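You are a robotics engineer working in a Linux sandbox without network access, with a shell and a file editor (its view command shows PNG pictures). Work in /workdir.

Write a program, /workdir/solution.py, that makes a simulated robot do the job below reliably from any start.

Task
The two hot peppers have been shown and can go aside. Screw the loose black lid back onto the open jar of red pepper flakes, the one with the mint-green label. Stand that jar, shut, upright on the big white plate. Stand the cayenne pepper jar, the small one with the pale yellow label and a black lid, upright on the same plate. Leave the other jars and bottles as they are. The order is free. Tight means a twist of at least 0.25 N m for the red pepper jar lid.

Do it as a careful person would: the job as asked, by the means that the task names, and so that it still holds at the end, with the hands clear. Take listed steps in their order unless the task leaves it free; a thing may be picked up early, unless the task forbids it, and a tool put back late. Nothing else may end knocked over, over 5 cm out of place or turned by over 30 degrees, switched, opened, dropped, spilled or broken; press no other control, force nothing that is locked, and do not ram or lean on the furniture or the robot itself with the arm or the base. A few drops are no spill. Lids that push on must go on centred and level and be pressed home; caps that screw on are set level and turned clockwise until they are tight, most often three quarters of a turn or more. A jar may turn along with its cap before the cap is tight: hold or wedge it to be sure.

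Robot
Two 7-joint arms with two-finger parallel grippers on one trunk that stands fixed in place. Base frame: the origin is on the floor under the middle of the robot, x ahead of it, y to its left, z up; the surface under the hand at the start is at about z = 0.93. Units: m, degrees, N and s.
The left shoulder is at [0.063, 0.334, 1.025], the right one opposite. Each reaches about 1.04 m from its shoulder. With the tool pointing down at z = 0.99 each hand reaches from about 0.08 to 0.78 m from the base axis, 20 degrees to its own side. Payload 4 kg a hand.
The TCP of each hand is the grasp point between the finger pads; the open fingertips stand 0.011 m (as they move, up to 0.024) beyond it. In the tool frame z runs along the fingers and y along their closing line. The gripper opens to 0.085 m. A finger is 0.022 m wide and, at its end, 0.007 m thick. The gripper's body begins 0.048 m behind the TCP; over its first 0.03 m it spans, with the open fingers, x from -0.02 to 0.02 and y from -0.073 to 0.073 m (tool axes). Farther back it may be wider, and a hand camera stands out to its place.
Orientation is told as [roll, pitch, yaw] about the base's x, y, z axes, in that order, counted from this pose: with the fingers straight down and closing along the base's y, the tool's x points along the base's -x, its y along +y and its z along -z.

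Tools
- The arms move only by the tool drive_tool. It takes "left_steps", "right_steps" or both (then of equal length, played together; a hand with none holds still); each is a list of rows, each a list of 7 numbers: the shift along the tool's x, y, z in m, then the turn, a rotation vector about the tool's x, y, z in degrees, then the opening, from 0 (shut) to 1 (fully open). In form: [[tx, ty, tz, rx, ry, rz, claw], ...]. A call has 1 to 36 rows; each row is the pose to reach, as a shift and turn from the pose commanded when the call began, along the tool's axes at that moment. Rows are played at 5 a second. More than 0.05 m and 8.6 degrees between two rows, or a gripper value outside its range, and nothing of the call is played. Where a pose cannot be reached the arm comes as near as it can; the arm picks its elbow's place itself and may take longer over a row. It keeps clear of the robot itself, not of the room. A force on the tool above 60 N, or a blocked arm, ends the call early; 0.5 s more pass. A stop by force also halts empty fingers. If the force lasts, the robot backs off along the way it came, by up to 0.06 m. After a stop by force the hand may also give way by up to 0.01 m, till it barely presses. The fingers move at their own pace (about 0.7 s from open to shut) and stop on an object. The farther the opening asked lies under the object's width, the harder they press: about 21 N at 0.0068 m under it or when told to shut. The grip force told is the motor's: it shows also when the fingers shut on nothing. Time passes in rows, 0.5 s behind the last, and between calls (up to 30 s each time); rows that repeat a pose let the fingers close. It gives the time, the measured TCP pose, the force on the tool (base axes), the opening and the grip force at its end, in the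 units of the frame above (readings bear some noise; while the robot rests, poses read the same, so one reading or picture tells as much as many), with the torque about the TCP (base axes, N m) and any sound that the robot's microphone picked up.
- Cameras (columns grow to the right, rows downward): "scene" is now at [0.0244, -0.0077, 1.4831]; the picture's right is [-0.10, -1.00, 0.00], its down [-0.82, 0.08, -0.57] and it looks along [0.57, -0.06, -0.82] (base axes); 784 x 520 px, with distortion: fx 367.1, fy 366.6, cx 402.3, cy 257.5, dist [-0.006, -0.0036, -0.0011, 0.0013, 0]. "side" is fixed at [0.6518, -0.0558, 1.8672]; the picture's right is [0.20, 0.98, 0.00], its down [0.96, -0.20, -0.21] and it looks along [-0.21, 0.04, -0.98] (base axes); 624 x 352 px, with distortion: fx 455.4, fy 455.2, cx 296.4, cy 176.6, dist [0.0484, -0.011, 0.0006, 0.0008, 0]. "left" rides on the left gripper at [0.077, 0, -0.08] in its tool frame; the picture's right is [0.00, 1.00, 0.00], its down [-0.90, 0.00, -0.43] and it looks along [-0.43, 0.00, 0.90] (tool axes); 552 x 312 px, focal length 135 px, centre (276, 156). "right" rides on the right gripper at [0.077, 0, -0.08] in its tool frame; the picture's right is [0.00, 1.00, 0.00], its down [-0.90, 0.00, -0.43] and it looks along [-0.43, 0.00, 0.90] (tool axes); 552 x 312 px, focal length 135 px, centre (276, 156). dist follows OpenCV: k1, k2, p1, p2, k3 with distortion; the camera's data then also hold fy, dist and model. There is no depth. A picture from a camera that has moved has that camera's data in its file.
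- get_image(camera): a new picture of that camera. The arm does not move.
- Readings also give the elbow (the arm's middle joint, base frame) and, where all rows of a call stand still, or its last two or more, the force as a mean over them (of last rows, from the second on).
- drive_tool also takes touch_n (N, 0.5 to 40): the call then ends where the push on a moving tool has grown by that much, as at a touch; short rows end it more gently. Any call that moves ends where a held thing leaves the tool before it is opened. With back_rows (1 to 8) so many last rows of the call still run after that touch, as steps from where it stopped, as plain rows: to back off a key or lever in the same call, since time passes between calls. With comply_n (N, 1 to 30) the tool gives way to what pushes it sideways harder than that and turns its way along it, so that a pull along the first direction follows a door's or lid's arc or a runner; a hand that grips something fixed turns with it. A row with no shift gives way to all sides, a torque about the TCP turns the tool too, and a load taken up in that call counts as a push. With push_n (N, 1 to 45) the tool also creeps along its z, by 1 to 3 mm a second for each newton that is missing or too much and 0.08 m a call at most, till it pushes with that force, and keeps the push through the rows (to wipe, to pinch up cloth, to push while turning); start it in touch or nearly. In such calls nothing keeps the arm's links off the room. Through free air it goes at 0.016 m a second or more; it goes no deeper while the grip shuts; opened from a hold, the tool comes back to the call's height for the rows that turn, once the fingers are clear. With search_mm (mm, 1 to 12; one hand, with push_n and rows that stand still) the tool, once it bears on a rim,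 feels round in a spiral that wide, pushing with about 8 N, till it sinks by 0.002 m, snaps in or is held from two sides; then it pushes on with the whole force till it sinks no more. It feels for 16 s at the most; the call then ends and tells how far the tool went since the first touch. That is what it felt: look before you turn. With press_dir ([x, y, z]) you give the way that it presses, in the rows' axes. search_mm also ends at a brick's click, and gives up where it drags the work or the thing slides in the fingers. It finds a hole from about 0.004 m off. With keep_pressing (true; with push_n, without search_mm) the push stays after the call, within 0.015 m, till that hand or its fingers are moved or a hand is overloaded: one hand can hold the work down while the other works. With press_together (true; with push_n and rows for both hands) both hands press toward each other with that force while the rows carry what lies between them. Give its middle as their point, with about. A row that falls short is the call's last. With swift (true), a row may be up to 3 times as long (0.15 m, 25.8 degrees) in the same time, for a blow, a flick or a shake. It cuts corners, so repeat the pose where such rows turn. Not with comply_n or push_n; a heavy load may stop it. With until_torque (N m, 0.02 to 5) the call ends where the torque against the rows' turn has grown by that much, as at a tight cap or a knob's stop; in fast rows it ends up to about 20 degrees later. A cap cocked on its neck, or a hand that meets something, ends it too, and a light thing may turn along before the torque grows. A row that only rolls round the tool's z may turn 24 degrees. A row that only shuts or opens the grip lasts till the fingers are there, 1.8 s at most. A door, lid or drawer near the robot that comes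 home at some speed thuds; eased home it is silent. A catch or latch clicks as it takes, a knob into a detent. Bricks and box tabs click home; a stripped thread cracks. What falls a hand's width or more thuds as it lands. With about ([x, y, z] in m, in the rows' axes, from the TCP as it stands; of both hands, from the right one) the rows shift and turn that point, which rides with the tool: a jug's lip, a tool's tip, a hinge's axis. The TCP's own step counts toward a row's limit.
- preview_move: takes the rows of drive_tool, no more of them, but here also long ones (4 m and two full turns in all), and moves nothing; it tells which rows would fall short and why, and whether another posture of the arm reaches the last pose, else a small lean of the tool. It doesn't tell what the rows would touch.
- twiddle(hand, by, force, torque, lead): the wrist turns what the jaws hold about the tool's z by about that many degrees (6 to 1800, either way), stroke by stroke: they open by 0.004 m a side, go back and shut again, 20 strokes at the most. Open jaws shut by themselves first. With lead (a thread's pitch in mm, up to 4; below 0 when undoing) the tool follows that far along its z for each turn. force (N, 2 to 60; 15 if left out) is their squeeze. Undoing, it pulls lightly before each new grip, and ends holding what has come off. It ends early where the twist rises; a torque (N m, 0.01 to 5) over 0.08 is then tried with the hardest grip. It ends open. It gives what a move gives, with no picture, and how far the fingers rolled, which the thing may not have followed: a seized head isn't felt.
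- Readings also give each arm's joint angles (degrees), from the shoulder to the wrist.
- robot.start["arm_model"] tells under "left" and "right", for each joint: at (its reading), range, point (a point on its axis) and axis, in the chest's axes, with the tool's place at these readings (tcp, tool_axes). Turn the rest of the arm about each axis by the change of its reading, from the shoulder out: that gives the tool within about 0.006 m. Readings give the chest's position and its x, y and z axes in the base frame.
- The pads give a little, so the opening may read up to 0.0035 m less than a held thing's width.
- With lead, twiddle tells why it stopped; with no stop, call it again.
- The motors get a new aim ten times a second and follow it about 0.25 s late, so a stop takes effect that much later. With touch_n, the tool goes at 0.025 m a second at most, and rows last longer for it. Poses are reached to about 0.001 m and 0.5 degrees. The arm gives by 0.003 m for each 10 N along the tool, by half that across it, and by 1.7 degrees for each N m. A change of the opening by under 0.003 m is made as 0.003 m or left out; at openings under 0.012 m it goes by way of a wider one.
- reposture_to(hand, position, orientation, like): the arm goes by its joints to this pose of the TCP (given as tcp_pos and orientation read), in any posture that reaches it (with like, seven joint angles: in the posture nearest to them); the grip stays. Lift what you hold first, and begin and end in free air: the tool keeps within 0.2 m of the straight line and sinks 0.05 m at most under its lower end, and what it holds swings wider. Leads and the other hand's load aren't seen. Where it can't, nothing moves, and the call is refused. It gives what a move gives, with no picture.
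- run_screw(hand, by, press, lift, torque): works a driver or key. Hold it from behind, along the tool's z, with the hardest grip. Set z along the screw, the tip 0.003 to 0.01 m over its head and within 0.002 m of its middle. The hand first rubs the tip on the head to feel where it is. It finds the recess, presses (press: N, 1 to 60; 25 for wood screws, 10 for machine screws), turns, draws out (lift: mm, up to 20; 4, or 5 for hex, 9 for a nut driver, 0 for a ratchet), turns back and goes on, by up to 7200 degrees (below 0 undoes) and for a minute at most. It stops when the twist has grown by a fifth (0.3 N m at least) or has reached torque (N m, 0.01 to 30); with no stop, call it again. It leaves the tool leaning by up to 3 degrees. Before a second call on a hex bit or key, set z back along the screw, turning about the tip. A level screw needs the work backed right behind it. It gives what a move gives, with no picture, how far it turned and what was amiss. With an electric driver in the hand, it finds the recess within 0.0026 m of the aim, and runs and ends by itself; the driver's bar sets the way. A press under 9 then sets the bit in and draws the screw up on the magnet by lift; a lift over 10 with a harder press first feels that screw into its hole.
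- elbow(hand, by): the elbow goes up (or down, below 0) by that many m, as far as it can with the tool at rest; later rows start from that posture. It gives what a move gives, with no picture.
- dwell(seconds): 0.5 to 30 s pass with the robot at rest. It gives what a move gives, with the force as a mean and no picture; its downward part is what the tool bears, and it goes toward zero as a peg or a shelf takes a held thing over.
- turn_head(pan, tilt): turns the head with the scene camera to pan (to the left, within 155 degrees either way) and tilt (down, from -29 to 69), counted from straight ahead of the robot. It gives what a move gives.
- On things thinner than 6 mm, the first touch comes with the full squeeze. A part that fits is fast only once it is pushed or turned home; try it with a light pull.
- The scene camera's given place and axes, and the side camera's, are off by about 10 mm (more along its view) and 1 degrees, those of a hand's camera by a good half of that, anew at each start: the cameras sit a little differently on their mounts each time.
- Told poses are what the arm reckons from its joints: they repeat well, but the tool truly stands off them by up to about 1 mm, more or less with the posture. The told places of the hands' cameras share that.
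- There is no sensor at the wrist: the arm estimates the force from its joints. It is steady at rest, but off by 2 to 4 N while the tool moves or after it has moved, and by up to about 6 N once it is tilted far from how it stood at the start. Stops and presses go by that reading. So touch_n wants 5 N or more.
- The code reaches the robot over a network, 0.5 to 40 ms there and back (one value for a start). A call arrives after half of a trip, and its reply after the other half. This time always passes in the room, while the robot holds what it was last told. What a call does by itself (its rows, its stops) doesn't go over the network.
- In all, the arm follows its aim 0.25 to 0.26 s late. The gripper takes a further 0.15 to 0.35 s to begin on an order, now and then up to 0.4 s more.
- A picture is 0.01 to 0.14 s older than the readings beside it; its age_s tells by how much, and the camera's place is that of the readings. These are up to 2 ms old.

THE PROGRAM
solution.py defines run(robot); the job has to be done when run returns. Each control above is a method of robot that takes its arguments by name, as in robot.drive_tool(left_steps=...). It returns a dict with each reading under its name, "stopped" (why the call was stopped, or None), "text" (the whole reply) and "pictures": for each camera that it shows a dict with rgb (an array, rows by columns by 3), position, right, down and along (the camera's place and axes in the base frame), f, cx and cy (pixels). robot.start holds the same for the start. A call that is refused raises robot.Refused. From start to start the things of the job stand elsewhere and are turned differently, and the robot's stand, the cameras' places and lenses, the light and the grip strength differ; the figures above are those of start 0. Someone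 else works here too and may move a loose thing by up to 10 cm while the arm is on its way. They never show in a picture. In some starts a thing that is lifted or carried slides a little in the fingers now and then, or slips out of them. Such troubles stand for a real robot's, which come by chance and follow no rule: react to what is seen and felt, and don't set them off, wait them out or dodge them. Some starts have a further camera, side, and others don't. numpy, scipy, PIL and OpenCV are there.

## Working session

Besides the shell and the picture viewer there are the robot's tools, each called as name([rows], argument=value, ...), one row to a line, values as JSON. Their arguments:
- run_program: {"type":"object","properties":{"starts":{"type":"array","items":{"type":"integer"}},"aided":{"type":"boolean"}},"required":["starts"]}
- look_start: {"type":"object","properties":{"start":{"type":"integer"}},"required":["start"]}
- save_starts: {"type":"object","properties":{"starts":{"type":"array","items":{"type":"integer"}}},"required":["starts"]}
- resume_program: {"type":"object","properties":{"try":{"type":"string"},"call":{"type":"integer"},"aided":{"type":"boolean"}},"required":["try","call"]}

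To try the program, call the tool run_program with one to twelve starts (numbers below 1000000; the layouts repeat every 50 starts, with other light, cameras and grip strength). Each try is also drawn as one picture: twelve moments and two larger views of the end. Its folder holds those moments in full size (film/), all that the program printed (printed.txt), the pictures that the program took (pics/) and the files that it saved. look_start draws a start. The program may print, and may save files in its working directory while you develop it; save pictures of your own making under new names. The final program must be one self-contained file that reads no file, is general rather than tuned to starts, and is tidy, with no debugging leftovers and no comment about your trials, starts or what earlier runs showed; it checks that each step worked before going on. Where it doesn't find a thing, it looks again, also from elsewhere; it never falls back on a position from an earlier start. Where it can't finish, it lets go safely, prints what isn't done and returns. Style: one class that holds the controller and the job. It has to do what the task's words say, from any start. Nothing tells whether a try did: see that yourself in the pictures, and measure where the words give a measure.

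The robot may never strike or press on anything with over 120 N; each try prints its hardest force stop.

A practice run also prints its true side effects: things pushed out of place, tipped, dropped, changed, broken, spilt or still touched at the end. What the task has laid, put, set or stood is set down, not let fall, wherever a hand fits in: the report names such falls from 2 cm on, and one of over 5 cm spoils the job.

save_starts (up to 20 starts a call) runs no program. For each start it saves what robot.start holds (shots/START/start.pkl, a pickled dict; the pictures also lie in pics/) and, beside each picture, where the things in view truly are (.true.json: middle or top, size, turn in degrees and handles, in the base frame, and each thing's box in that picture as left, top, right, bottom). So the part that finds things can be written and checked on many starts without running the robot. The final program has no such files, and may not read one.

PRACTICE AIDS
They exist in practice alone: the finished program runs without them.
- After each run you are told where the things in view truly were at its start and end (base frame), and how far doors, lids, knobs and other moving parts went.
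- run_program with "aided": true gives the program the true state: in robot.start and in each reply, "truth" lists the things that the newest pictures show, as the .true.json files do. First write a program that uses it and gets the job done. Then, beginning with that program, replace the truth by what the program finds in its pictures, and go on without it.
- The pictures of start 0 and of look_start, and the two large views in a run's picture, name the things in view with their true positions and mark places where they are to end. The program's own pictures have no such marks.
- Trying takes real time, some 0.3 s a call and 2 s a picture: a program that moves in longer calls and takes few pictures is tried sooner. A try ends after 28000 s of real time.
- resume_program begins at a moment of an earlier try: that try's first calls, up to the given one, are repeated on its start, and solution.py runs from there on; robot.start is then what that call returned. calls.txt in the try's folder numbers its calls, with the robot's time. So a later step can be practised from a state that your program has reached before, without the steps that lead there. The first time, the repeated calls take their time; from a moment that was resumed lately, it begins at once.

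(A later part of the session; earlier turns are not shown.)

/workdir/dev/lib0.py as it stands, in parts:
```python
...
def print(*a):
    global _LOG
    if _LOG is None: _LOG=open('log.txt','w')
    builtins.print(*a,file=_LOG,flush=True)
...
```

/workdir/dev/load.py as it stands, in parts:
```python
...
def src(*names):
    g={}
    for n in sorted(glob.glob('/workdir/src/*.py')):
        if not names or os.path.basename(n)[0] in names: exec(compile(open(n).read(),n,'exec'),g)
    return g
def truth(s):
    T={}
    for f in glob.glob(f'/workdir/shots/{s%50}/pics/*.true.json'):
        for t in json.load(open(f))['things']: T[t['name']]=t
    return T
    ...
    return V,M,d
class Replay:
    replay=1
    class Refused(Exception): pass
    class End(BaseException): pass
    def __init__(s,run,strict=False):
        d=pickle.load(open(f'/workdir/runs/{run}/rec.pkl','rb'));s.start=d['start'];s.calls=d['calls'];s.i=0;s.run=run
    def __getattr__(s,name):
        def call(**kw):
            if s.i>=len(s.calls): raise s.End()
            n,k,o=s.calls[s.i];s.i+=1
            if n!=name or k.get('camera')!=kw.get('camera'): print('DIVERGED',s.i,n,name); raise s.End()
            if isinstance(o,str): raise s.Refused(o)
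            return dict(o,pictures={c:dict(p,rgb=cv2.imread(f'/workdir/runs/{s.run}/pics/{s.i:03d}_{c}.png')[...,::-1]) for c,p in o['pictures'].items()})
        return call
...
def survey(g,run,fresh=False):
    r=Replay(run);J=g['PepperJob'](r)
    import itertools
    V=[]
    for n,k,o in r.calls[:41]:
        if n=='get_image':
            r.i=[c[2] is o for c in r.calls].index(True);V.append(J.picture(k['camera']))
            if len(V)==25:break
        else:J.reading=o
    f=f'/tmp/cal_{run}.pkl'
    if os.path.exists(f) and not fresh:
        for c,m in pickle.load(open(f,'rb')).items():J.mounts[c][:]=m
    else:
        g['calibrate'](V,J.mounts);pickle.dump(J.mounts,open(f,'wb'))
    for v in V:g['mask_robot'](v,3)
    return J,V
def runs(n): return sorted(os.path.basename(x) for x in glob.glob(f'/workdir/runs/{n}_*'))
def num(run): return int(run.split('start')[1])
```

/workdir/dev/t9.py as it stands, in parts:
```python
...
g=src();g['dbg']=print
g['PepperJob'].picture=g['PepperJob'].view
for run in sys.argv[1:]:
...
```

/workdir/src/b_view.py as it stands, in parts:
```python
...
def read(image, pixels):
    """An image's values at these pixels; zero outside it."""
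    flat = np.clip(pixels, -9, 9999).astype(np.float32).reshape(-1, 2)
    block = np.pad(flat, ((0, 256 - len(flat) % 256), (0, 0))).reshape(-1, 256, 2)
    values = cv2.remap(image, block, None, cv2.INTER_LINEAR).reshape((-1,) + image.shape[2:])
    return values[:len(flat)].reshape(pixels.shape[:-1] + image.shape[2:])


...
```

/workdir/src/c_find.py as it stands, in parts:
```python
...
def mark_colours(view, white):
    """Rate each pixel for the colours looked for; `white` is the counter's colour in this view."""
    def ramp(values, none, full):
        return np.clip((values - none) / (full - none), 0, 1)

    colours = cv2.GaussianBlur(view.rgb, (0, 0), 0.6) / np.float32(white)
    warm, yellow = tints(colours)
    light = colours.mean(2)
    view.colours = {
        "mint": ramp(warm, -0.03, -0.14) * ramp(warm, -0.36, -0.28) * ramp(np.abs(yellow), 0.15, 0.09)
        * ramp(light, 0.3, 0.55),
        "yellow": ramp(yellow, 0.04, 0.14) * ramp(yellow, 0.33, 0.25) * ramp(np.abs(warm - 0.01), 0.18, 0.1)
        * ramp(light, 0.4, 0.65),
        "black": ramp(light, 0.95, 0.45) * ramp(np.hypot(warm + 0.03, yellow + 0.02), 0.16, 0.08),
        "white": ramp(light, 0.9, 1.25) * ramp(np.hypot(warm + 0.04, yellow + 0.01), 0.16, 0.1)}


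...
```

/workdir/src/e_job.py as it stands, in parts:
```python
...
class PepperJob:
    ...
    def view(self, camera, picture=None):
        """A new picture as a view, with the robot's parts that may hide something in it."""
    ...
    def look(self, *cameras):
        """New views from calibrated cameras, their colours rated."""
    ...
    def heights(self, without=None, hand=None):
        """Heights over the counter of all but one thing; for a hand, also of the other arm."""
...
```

```bash
cd /workdir && head -90 runs/013_start13/log.txt | cut -c1-260; tail -3 runs/013_start13/log.txt
```

```text
      TRUE 6 red pepper jar ([0.654, -0.005, 0.982], 0) -34.0
      TRUE 6 dinner plate ([0.348, 0.064, 0.942], 0) 88.0
      TRUE 6 cayenne pepper jar ([0.585, 0.293, 0.982], 0) 163.0
      TRUE 6 red pepper jar lid ([0.55, 0.13, 0.938], 0) -90.0
      TRUE 6 cayenne pepper jar lid ([0.585, 0.293, 1.029], 0) 163.0
  locate plate [0.3512 0.0618 0.93  ] [0. 0. 1.] 0.55
  locate red pepper jar [ 0.6518 -0.0066  0.93  ] [0. 0. 1.] 0.54
  locate cayenne jar [0.5851 0.2916 0.93  ] [0. 0. 1.] 0.63
  locate lid [0.5497 0.1293 0.93  ] [0. 0. 1.] 0.72
survey 41.6 {'left': [-2.1, -3.7, 4.6, -0.4, 0.1, -0.1], 'right': [-3.0, 1.3, 11.3, 0.6, 0.2, 0.4], 'scene': [-13.6, 10.0, -2.8, 1.0, 0.5, 0.9]}
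capping 41.6 inf None None
shift 41.6 red pepper jar [[0.63, -0.05, 0.62], [0.6, 0.0, 0.31], [0.63, 0.05, 0.37], [0.58, -0.05, 1.25], [0.65, 0.1, 0.99], [0.55, 0.0, 0.19], [0.55, -0.1, 1.18], [0.58, 0.05, 0.3]]
  option left [ 0.6518 -0.0066  0.985  30.     75.      0.    ] 0.0 0.35 to [ 0.5525  0.0025  0.985  45.     75.      0.    ] rise 0.007
take 41.6 left red pepper jar [ 0.6518 -0.0066  0.985  30.     75.      0.    ]
   ! call 53 None ['every row is in reach']
  confirm red pepper jar ['left', 'scene'] [ 0.6512 -0.0079  0.93  ] 0.49
  confirm plate ['left', 'scene'] [0.3465 0.0612 0.93  ] 0.53
  confirm red pepper jar ['left', 'scene'] [ 0.6512 -0.0079  0.93  ] 0.49
  confirm cayenne jar ['left', 'scene'] [0.5854 0.2893 0.93  ] 0.75
  confirm red pepper jar ['left'] [ 0.6532 -0.0069  0.93  ] 0.6
      TRUE 61 red pepper jar ([0.655, -0.006, 0.982], 0) -34.0
  gripped [ 0.6534 -0.0066  0.9859 30.1647 75.0079  0.    ] 0.0477 31.6 seen [ 0.6532 -0.0069  0.93  ] in hand [ 0.656  -0.0063  0.93  ] 0.58 [  44.4   57.8  -22.2   73.1   94.9   89.7 -128.4]
   ! call 62 None ['every row is in reach']
carry 68.0 [ 0.6534 -0.0066  0.9859 30.1647 75.0079  0.      0.6021 -0.0029  0.9929 37.5823 75.0079  0.      0.5508  0.0008  0.9859 45.     75.0079  0.    ] rise 0.007
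      TRUE 64 red pepper jar ([0.61, -0.003, 0.988], 1) -28.0
  hold [ 0.6083 -0.0035  0.9922 36.5545 74.8037  0.    ] 0.0477 0.53 0.67 [ 0.  0. -4.]
  confirm plate ['left', 'scene'] [0.3462 0.0608 0.93  ] 0.59
  confirm cayenne jar ['left', 'scene'] [0.5861 0.2873 0.93  ] 0.67
   ! call 66 None ['every row is in reach']
carry 70.3 [ 0.6083 -0.0035  0.9922 36.5545 74.8037  0.      0.6044 -0.0012  0.9939 36.5545 76.9058  0.      0.6006  0.0011  0.9859 36.5545 79.0079  0.    ] rise 0.002
      TRUE 68 red pepper jar ([0.603, 0.002, 0.99], 4) -28.0
  hold [ 0.6012  0.0003  0.9943 36.4982 79.2     0.    ] 0.0477 0.66 0.73 [-0.004  0.     0.   ]
  confirm plate ['left', 'scene'] [0.3458 0.0612 0.93  ] 0.59
  confirm cayenne jar ['left', 'scene'] [0.5857 0.2873 0.93  ] 0.69
   ! call 71 74.2 ["stopped in row 6 (left hand): the force on the tool changed by as much as was asked; the commanded pose now lies on the row's line, as far along as the tool got"]
  down 74.2 True [ 0.6001  0.0014  0.9871 36.5108 79.1006  0.    ] [ 0.6006  0.0011  0.9859 36.5545 79.0079  0.    ]
   ! call 74 None ['every row is in reach']
      TRUE 76 red pepper jar ([0.604, 0.005, 0.982], 0) -28.0
  confirm red pepper jar ['left', 'scene'] [0.6018 0.0015 0.93  ] 0.51
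   ! call 78 None ['every row is in reach']
capping 87.2 0.31 right [ 0.6018  0.0015  0.985  75.     75.      0.    ]
take 87.2 right red pepper jar [ 0.6018  0.0015  0.985  75.     75.      0.    ]
   ! call 82 None ['every row is in reach']
  confirm red pepper jar ['right', 'scene'] [0.6028 0.0038 0.93  ] 0.55
  confirm plate ['right', 'scene'] [0.3418 0.0635 0.93  ] 0.55
  confirm red pepper jar ['right', 'scene'] [0.6028 0.0038 0.93  ] 0.55
  confirm cayenne jar ['right', 'scene'] [0.5844 0.2909 0.93  ] 0.73
  confirm red pepper jar ['right'] [0.6035 0.0035 0.93  ] 0.62
  gripped [ 0.6041  0.0036  0.9845 74.9966 75.      0.    ] 0.0467 32.0 seen [0.6035 0.0035 0.93  ] in hand [0.6045 0.0056 0.93  ] 0.64 [ -8.5  46.8 -21.5 101.4 -91.7  52.8 146.8]
take 101.8 left lid [ 0.5497  0.1293  0.954  75.      0.      0.    ]
   ! call 93 None ['every row is in reach']
  confirm lid ['left', 'scene'] [0.5474 0.1283 0.93  ] 0.55
  locate lid [0.5473 0.1284 0.93  ] [0. 0. 1.] 0.55
  confirm plate ['left', 'scene'] [0.3468 0.0675 0.93  ] 0.54
  confirm cayenne jar ['left', 'scene'] [0.5841 0.2916 0.93  ] 0.63
  confirm lid ['left'] [0.5514 0.1286 0.93  ] 0.5
  locate lid [0.5518 0.1299 0.93  ] [0. 0. 1.] 0.5
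TROUBLE 109.5 the lid is not where it was
   ! call 102 None ['every row is in reach']
   ! call 106 None ['every row is in reach']
  confirm plate ['scene', 'left', 'right'] [0.3458 0.0612 0.93  ] 0.38
  confirm red pepper jar ['scene', 'left', 'right'] [0.6025 0.0042 0.93  ] 0.58
  confirm cayenne jar ['scene', 'left', 'right'] [0.5851 0.2919 0.93  ] 0.67
  confirm lid ['scene', 'left', 'right'] [0.5504 0.1313 0.93  ] 0.74
capping 123.9 0.31 right [ 0.6045  0.0055  0.985  75.     75.      0.    ]
take 123.9 right red pepper jar [ 0.6045  0.0055  0.985  75.     75.      0.    ]
   ! call 111 None ['every row is in reach']
  confirm red pepper jar ['right', 'scene'] [0.6025 0.0042 0.93  ] 0.55
  confirm plate ['right', 'scene'] [0.3412 0.0638 0.93  ] 0.54
  confirm red pepper jar ['right', 'scene'] [0.6025 0.0042 0.93  ] 0.55
  confirm cayenne jar ['right', 'scene'] [0.5844 0.2916 0.93  ] 0.73
  confirm red pepper jar ['right'] [0.6035 0.0039 0.93  ] 0.61
      TRUE 123 red pepper jar ([0.603, 0.006, 0.982], 0) -27.0
  gripped [ 0.6026  0.0035  0.9858 74.9129 75.4003  0.    ] 0.0467 31.8 seen [0.6035 0.0039 0.93  ] in hand [0.6029 0.0063 0.93  ] 0.65 [-10.1  47.4 -24.  101.7 -91.3  51.5 147.6]
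take 138.4 left lid [ 0.5497  0.1293  0.954  75.      0.      0.    ]
   ! call 124 None ['every row is in reach']
  confirm lid ['left', 'scene'] [0.5474 0.1283 0.93  ] 0.54
  locate lid [0.5473 0.1284 0.93  ] [0. 0. 1.] 0.54
  confirm plate ['left', 'scene'] [0.3468 0.0675 0.93  ] 0.5
  confirm cayenne jar ['left', 'scene'] [0.5844 0.2916 0.93  ] 0.63
  confirm lid ['left'] [0.5511 0.1289 0.93  ] 0.5
  locate lid [0.5512 0.1291 0.93  ] [0. 0. 1.] 0.51
TROUBLE 145.0 the lid is not where it was
   ! call 131 None ['every row is in reach']
   ! call 135 None ['every row is in reach']
  confirm plate ['scene', 'left', 'right'] [0.3458 0.0612 0.93  ] 0.37
  confirm red pepper jar ['scene', 'left', 'right'] [0.6016 0.0054 0.93  ] 0.58
  confirm cayenne jar ['scene', 'left', 'right'] [0.5847 0.2919 0.93  ] 0.66
  confirm lid ['scene', 'left', 'right'] [0.5501 0.1303 0.93  ] 0.72
capping 158.7 0.3 right [ 0.6033  0.006   0.985  75.     75.      0.    ]
  confirm cayenne jar ['scene', 'left', 'right'] [0.5847 0.2919 0.93  ] 0.65
  confirm lid ['scene', 'left', 'right'] [0.5501 0.1299 0.93  ] 0.73
cpu 55 calls 733
```

```bash
cd /workdir && ls runs/013_start13/pics | sed -n 60,150p | grep png | tr '\n' ' '; cat > dev/mont.py <<'E'
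import sys,glob,cv2,numpy as np
run=sys.argv[1];fs=[glob.glob(f'/workdir/runs/{run}*/pics/{int(n):03d}_*.png')[0] for n in sys.argv[2:]]
ims=[cv2.resize(cv2.imread(f),(736,416)) for f in fs]
for im,f in zip(ims,fs):cv2.putText(im,f.split('/')[-1],(5,18),0,.6,(0,255,255),2)
if len(ims)%2:ims.append(ims[0]*0)
cv2.imwrite('/workdir/pics/v.png',np.vstack([np.hstack(ims[i:i+2]) for i in range(0,len(ims),2)]))
E
python3 dev/mont.py 013_start13 61 64 68 92 95 98
```

```text
048_right.png 050_left.png 051_right.png 054_left.png 055_right.png 057_scene.png 062_left.png 063_scene.png 065_left.png 069_left.png 072_left.png 073_scene.png 076_left.png 077_scene.png 085_left.png 086_scene.png 095_right.png 096_scene.png 098_right.png 104_right.png 108_left.png 109_scene.png 113_left.png 123_scene.png 124_left.png 125_right.png 128_right.png 129_scene.png 133_right.png 139_right.png 142_left.png 143_scene.png 145_left.png 154_scene.png 155_left.png 156_right.png 159_right.png 160_scene.png 162_right.png 165_right.png 169_left.png 170_scene.png 172_left.png 181_scene.png 182_left.png 183_right.png Traceback (most recent call last):
  File "/workdir/dev/mont.py", line 2, in <module>
    run=sys.argv[1];fs=[glob.glob(f'/workdir/runs/{run}*/pics/{int(n):03d}_*.png')[0] for n in sys.argv[2:]]
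                        ~~~~~~~~~~~~~~~~~~~~~~~~~~~~~~~~~~~~~~~~~~~~~~~~~~~~~~~~~~^^^
IndexError: list index out of range
```

View /workdir/pics/v.png

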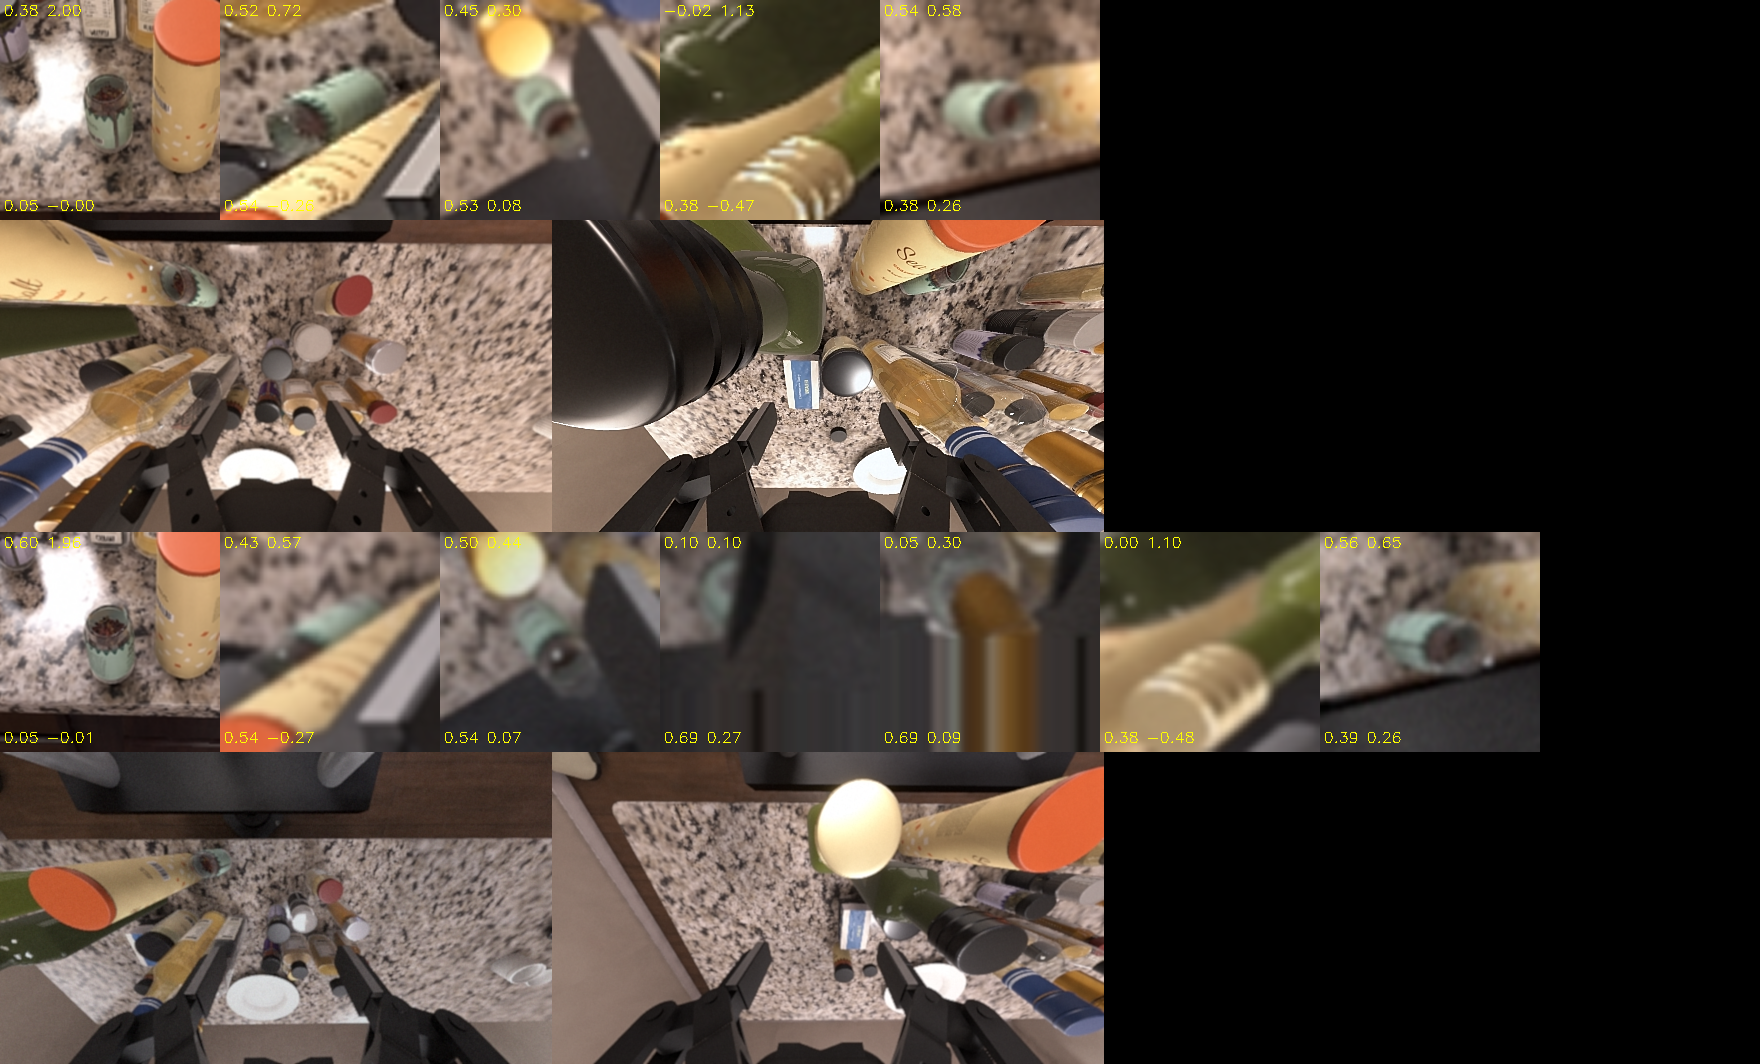

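```bash
cd /workdir && sed -n 1,12p runs/013_start13/calls.txt | cut -c1-120; sed -n 50,80p runs/013_start13/calls.txt | cut -c1-100; python3 - <<'E'
import pickle
d=pickle.load(open('/workdir/runs/013_start13/rec.pkl','rb'))
print([(i+1,n,k.get('camera')) for i,(n,k,o) in enumerate(d['calls'][:66]) if i>46 or i<10])
E
```

```text
1 1.4 s turn_head
2 2.9 s drive_tool
3 4.4 s drive_tool
4 6.4 s reposture_to
5 8.2 s drive_tool
6 8.2 s get_image
7 8.3 s get_image
8 10.1 s drive_tool
9 10.1 s get_image
10 10.2 s get_image
11 11.9 s drive_tool
12 12.0 s get_image
50 41.6 s drive_tool
51 41.7 s get_image
52 57.8 s drive_tool
53 57.9 s preview_move
54 62.4 s drive_tool
55 62.4 s get_image
56 62.5 s get_image
57 64.8 s drive_tool
58 64.8 s get_image
59 66.0 s drive_tool
60 68.0 s drive_tool
61 68.1 s get_image
62 68.2 s preview_move
63 70.3 s drive_tool
64 70.3 s get_image
65 70.4 s get_image
66 70.7 s preview_move
67 71.6 s drive_tool
68 71.6 s get_image
69 71.7 s get_image
70 72.6 s drive_tool
71 74.2 s drive_tool
72 75.6 s drive_tool
73 77.1 s drive_tool
74 77.2 s preview_move
75 79.0 s drive_tool
76 79.0 s get_image
77 79.1 s get_image
78 79.3 s preview_move
79 83.9 s drive_tool
80 87.2 s reposture_to
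[(1, 'turn_head', None), (2, 'drive_tool', None), (3, 'drive_tool', None), (4, 'reposture_to', None), (5, 'drive_tool', None), (6, 'get_image', 'left'), (7, 'get_image', 'right'), (8, 'drive_tool', None), (9, 'get_image', 'left'), (10, 'get_image', 'right'), (48, 'get_image', 'left'), (49, 'get_image', 'right'), (50, 'drive_tool', None), (51, 'get_image', 'scene'), (52, 'drive_tool', None), (53, 'preview_move', None), (54, 'drive_tool', None), (55, 'get_image', 'left'), (56, 'get_image', 'scene'), (57, 'drive_tool', None), (58, 'get_image', 'left'), (59, 'drive_tool', None), (60, 'drive_tool', None), (61, 'get_image', 'left'), (62, 'preview_move', None), (63, 'drive_tool', None), (64, 'get_image', 'left'), (65, 'get_image', 'scene'), (66, 'preview_move', None)]
```

```bash
cd /workdir && ls runs/013_start13/pics | grep png | head -12 | tr '\n' ' '; python3 - <<'E'
s=open('dev/load.py').read()
s=s.replace("class Replay:",'''def picmap(run):
    run=os.path.basename(glob.glob(f'/workdir/runs/{run}*')[0])
    d=pickle.load(open(f'/workdir/runs/{run}/rec.pkl','rb'))
    fs=sorted((f for f in glob.glob(f'/workdir/runs/{run}/pics/*.png') if not os.path.basename(f).startswith('000')),key=lambda f:int(os.path.basename(f).split('_')[0]))
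    ks=[(i+1,c) for i,(n,k,o) in enumerate(d['calls']) if not isinstance(o,str) for c in o['pictures']]
    assert len(ks)==len(fs),(len(ks),len(fs))
    return {k:f for (k,c),f in zip(ks,fs)}
class Replay:''')
s=s.replace("s.i=0;s.run=run","""s.i=0;s.run=run
        s.pics={i+1:f'/workdir/runs/{run}/pics/{i+1:03d}_{k.get("camera")}.png' for i,(n,k,o) in enumerate(s.calls)} if run.startswith('011') else picmap(run)
        if not run.startswith('011'):
            s.start['pictures']={c:dict(json.load(open(f'/workdir/runs/{run}/pics/000_{c}.json')),rgb=cv2.imread(f'/workdir/runs/{run}/pics/000_{c}.png')[...,::-1]) for c in ('left','right')}""")
s=s.replace("cv2.imread(f'/workdir/runs/{s.run}/pics/{s.i:03d}_{c}.png')","cv2.imread(s.pics[s.i])")
open('dev/load.py','w').write(s)
E
cat > dev/mont.py <<'E'
import sys;sys.path.insert(0,'/workdir/dev')
from load import *
M=picmap(sys.argv[1]);ns=[min(k for k in M if k>=int(n)) for n in sys.argv[2:]]
ims=[cv2.resize(cv2.imread(M[n]),(736,416)) for n in ns]
for im,n in zip(ims,ns):cv2.putText(im,f"{n} {M[n].split('_')[-1]}",(5,18),0,.6,(0,255,255),2)
if len(ims)%2:ims.append(ims[0]*0)
cv2.imwrite('/workdir/pics/v.png',np.vstack([np.hstack(ims[i:i+2]) for i in range(0,len(ims),2)]))
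E
cat runs/013_start13/pics/000_left.json; python3 dev/mont.py 013_start13 61 64 68 92 95 98
```

```text
000_left.png 000_right.png 000_scene.png 000_side.png 007_left.png 008_right.png 010_left.png 011_right.png 014_left.png 015_right.png 017_left.png 018_right.png {"position": [0.3285, 0.218, 1.2238], "right": [0.0007, 1.0, 0.0001], "down": [0.9028, -0.0007, 0.4301], "along": [0.4301, -0.0003, -0.9028], "f": 135.4, "cx": 276.0, "cy": 156.0, "age_s": 0.035}
```

View /workdir/pics/v.png

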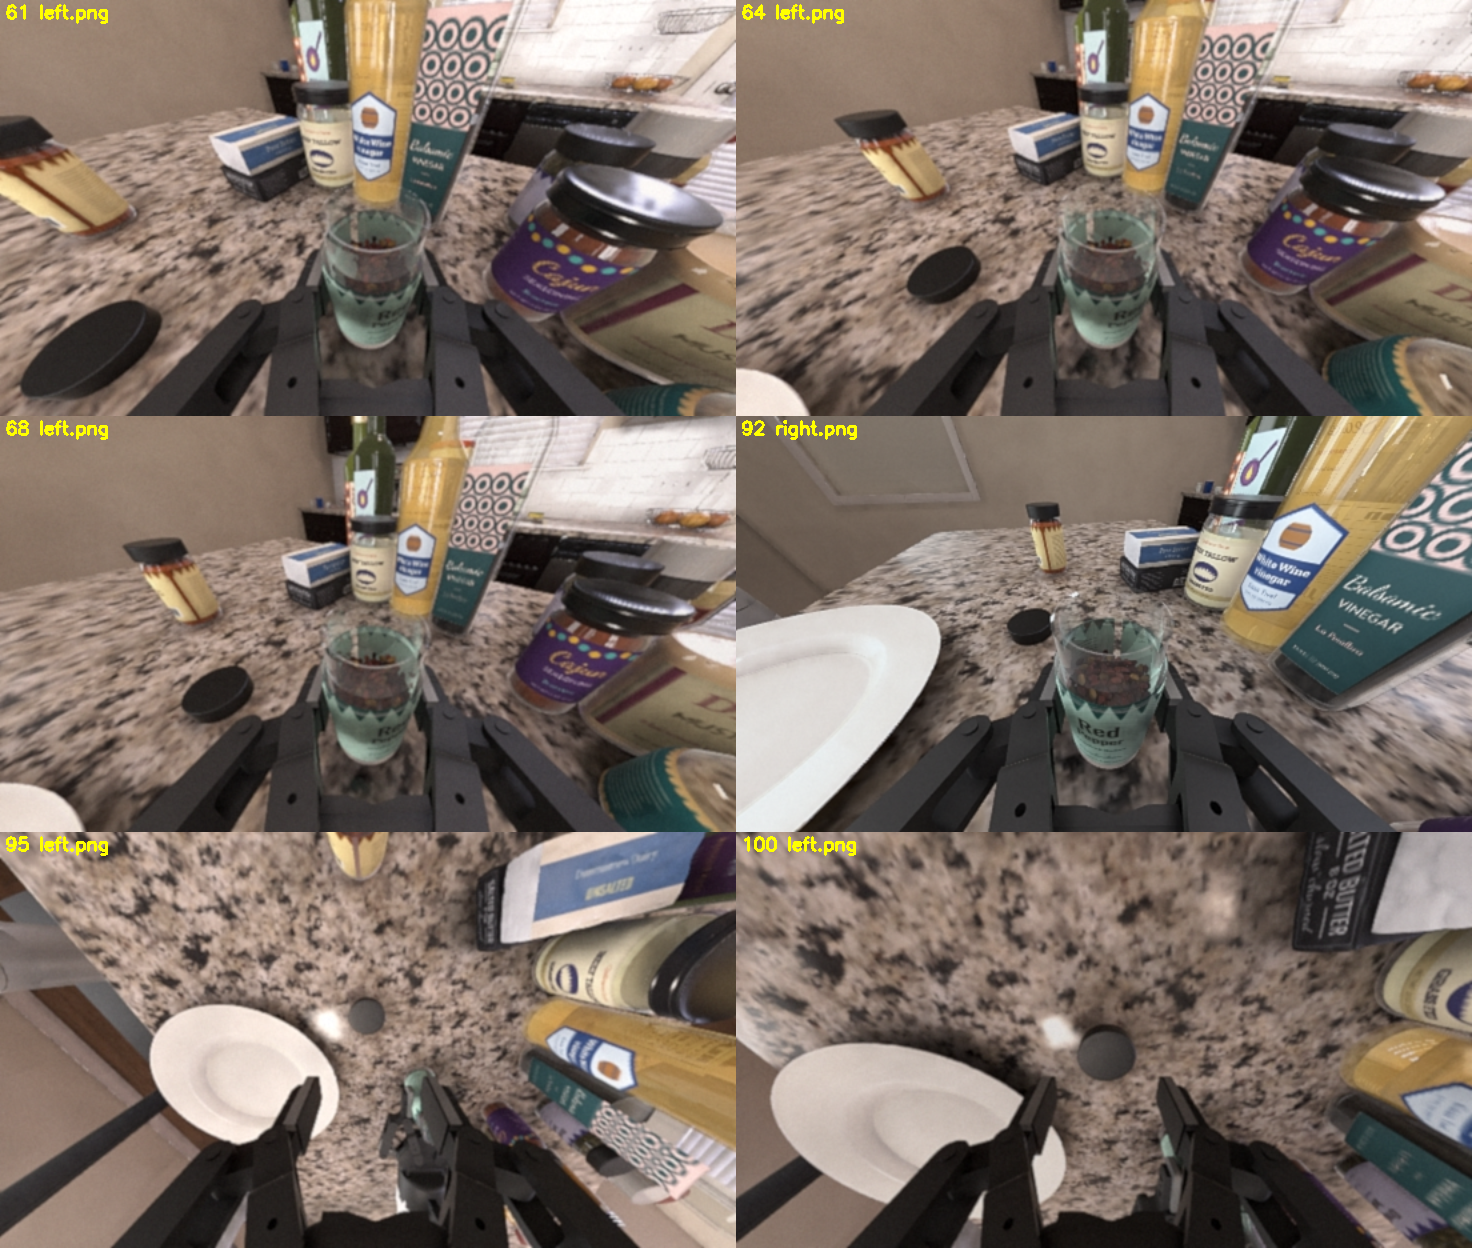

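```bash
cd /workdir && cat >> dev/load.py <<'E'
def surveyed(g,run,fresh=False):
    """controller after the first survey of a recorded run"""
    run=os.path.basename(glob.glob(f'/workdir/runs/{run}*')[0])
    r=Replay(run);J=g['PepperJob'](r)
    V=[J.view(h,r.start['pictures'][h]) for h in ('left','right')]
    for i,(n,k,o) in enumerate(r.calls):
        if isinstance(o,str) or n=='preview_move':continue
        if n=='get_image':
            r.i=i;V.append(J.view(k['camera']))
            if k['camera']=='scene':break
        else:J.reading=o
    f=f'/tmp/cal_{run}.pkl';cal=g['calibrate']
    if os.path.exists(f) and not fresh:
        for c,m in pickle.load(open(f,'rb')).items():J.mounts[c][:]=m
        g['calibrate']=lambda *a:True
    J.survey(V);g['calibrate']=cal
    pickle.dump(J.mounts,open(f,'wb'))
    return J,V
def at(J,call):
    """view of a get_image call, with the readings set"""
    r=J.robot
    J.reading=[o for n,k,o in r.calls[:call] if not isinstance(o,str) and n not in('preview_move','get_image')][-1]
    r.i=call-1;return J.look(r.calls[call-1][1]['camera'])[0]
def true_at(J,call):
    T={}
    for n,k,o in J.robot.calls[:call]:
        if n=='get_image' and o.get('truth'):
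            tr=o['truth'];T.update({t['name']:t for t in (tr['things'] if isinstance(tr,dict) else tr)})
    return T
E
cat > dev/t11.py <<'E'
import sys;sys.path.insert(0,'dev')
from load import *
g=src();g['dbg']=print
J,V=surveyed(g,'013_start13')
out=[]
for c in (95,100,92,68):
    v=at(J,c);p=g['project'](v,np.array([[.55,.13,.946]]))[0]
    x,y=p.round().astype(int)
    white=J.balance[v.camera]
    bare=g['grid'](.005)[J.counter&(J.heights()==0)];px=g['project'](v,bare);l=np.median(g['read'](v.rgb,px).mean(1)[g['read'](v.clear,px)>.99])
    col=v.rgb[y-2:y+3,x-2:x+3].mean((0,1));print(c,col,white*l,col/white/l,g['tints'](col/white/l))
    s=np.s_[max(0,y-50):max(0,y-50)+100,x-50:x+50]
    out.append(np.vstack([v.rgb[s][...,::-1],np.repeat(v.colours['black'][s][...,None],3,2)*255]))
cv2.imwrite('pics/v.png',cv2.resize(np.hstack(out),None,fx=3,fy=3,interpolation=0))
E
python3 dev/t11.py
```

```text
  locate plate [0.351 0.062 0.93 ] [0. 0. 1.] 0.55
  locate red pepper jar [ 0.652 -0.007  0.93 ] [0. 0. 1.] 0.54
  locate cayenne jar [0.585 0.292 0.93 ] [0. 0. 1.] 0.63
  locate lid [0.55  0.129 0.93 ] [0. 0. 1.] 0.72
survey 41.6 {'left': [-2.1, -3.7, 4.6, -0.4, 0.1, -0.1], 'right': [-3.0, 1.3, 11.3, 0.6, 0.2, 0.4], 'scene': [-13.6, 10.0, -2.8, 1.0, 0.5, 0.9]}
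95 [91.4  84.52 82.12] [152.204 131.039 118.894] [0.601 0.645 0.691] (np.float32(-0.049687635), np.float32(-0.05103789))
100 [69.68 65.24 62.64] [122.383 105.364  95.599] [0.569 0.619 0.655] (np.float32(-0.05762643), np.float32(-0.04169764))
92 [36.16 34.16 33.  ] [151.178 136.407 128.14 ] [0.239 0.25  0.258] (np.float32(-0.022520527), np.float32(-0.014233128))
68 [37.04 32.44 30.16] [150.506 129.577 117.568] [0.246 0.25  0.257] (np.float32(-0.008483646), np.float32(-0.012335345))[ WARN:0@14.835] global loadsave.cpp:1063 imwrite_ Unsupported depth image for selected encoder is fallbacked to CV_8U.
```

View /workdir/pics/v.png

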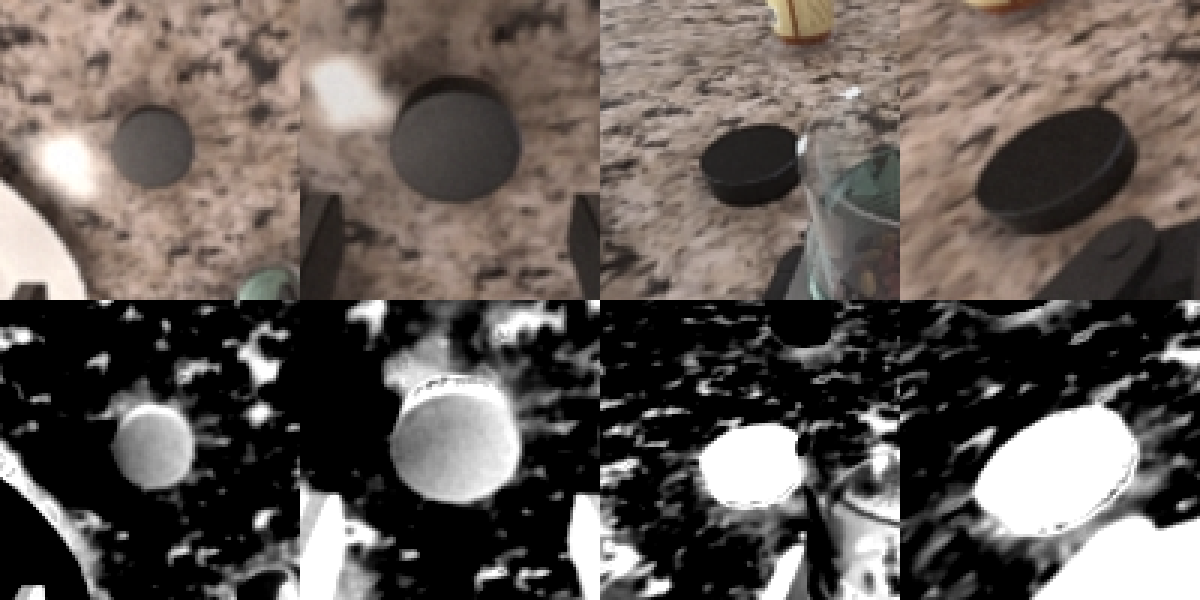

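```bash
cd /workdir && python3 - <<'E'
s=open('src/c_find.py').read()
s=s.replace('''"black": ramp(light, 0.95, 0.45) * ramp(''','''"black": ramp(light * (1 + 4 * (warm + yellow)), 0.85, 0.45) * ramp(''')
open('src/c_find.py','w').write(s)
E
cat >> dev/t11.py <<'E'
for c in (95,100):
    v=at(J,c);print(g['refine']([v],J.lid.looks,J.lid.foot,g['UP'],.009))
for run in runs('011'):
    J,V=survey(g,run);J.reading=dict(J.reading,time=0);J.clutter=np.full((200,300),1,np.float32);g['dbg']=lambda *a:None
    J.survey(V);T=truth(num(run));t=np.array(T['red pepper jar lid']['centre'])
    f=g['fit_thing'](V,J.lid.looks,J.lid.foot[None],g['UP'],.002)[0]
    feet=g['likely_cells'](V,J.lid.looks[0],J.counter&(g['apart'](g['grid'](.005),t)>.04),1200)
    fits=g['fit_thing'](V,J.lid.looks,feet,g['UP'],.004);ff=g['refine'](V,J.lid.looks,feet[fits.argmax()],g['UP'])
    print(run,(J.lid.foot-t)[:2]*1000,round(f,2),ff,[j.foot is not None for j in (J.pepper,J.cayenne,J.plate)])
E
sed -i "s/g\['PepperJob'\].picture=g\['PepperJob'\].view//" dev/t9.py; sed -i "s/J.picture(/J.view(/" dev/load.py; python3 dev/t11.py 2>&1 | tail -11
```

```text
95 [91.4  84.52 82.12] [152.204 131.039 118.894] [0.601 0.645 0.691] (np.float32(-0.049687635), np.float32(-0.05103789))
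100 [69.68 65.24 62.64] [122.383 105.364  95.599] [0.569 0.619 0.655] (np.float32(-0.05762643), np.float32(-0.04169764))
92 [36.16 34.16 33.  ] [151.176 136.405 128.139] [0.239 0.25  0.258] (np.float32(-0.022520661), np.float32(-0.014233181))
68 [37.04 32.44 30.16] [150.506 129.577 117.568] [0.246 0.25  0.257] (np.float32(-0.008483646), np.float32(-0.012335345))
(array([0.552, 0.13 , 0.93 ]), np.float64(0.8147279286860526))
(array([0.551, 0.129, 0.93 ]), np.float64(0.8351359824053344))
Traceback (most recent call last):
  File "/workdir/dev/t11.py", line 19, in <module>
    J.survey(V);T=truth(num(run));t=np.array(T['red pepper jar lid']['centre'])
                                             ~^^^^^^^^^^^^^^^^^^^^^^
KeyError: 'red pepper jar lid'
```

View /workdir/pics/v.png

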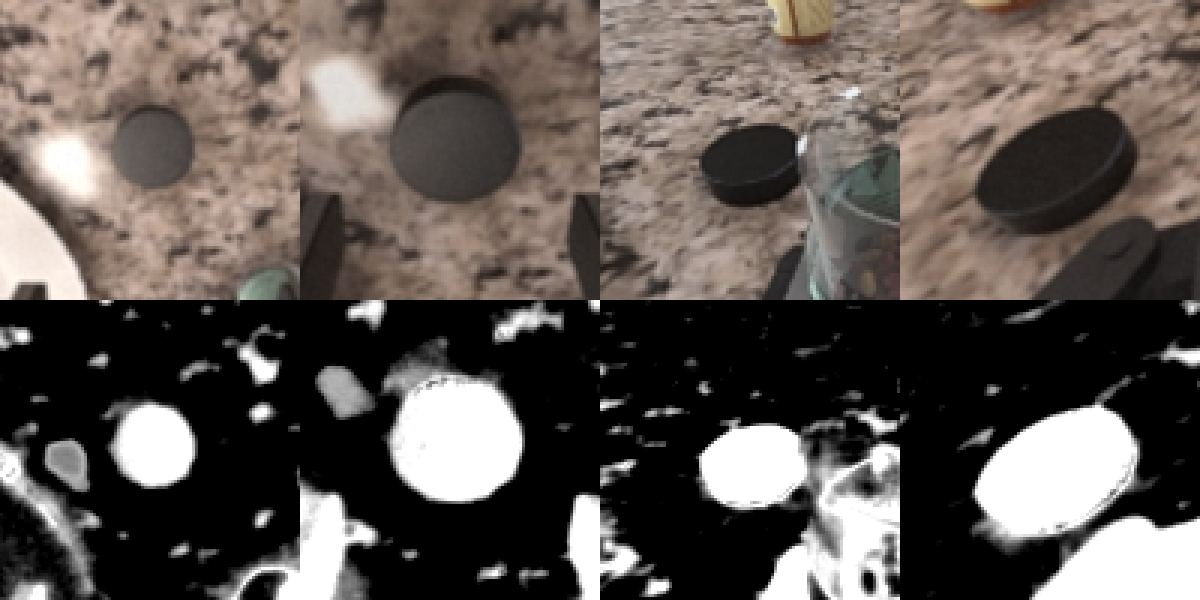

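```bash
cd /workdir && sed -i 's/ramp(light \* (1 + 4 \* (warm + yellow)), 0.85, 0.45)/ramp(light + 2.3 * (warm + yellow), 0.85, 0.42)/' src/c_find.py && sed -i "s/T=truth(num(run));t=np.array(T\['red pepper jar lid'\]\['centre'\])/T=truth(num(run));t=np.array(T['red pepper jar lid']['centre']) if 'red pepper jar lid' in T else J.lid.foot/" dev/t11.py && python3 dev/t11.py 2>&1 | tail -10
```

```text
(array([0.552, 0.13 , 0.93 ]), np.float64(0.7487136992551102))
(array([0.552, 0.129, 0.93 ]), np.float64(0.783889883157313))
011_start209 [0. 0.] 0.82 (array([0.567, 0.204, 0.93 ]), np.float64(0.5574140234214996)) [True, True, True]
011_start213 [-0.5   -0.944] 0.83 (array([ 0.742, -0.49 ,  0.93 ]), np.float64(0.43441401723026174)) [True, True, True]
011_start214 [-0.944 -0.278] 0.83 (array([ 0.742, -0.18 ,  0.93 ]), np.float64(0.29284078386797807)) [True, True, True]
011_start218 [-2.722 -0.944] 0.81 (array([ 0.912, -0.112,  0.93 ]), np.float64(0.39044369135312423)) [True, True, True]
011_start221 [-0.722 -1.167] 0.85 (array([ 0.699, -0.358,  0.93 ]), np.float64(0.5884621347250354)) [True, True, True]
011_start236 [-2.056 -1.389] 0.87 (array([ 0.742, -0.182,  0.93 ]), np.float64(0.3002509249286136)) [True, True, True]
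011_start244 [0. 0.] 0.82 (array([0.567, 0.201, 0.93 ]), np.float64(0.5091542857602178)) [True, True, True]
011_start247 [-0.167 -0.5  ] 0.77 (array([ 0.699, -0.134,  0.93 ]), np.float64(0.5277411826578915)) [True, True, True]
```

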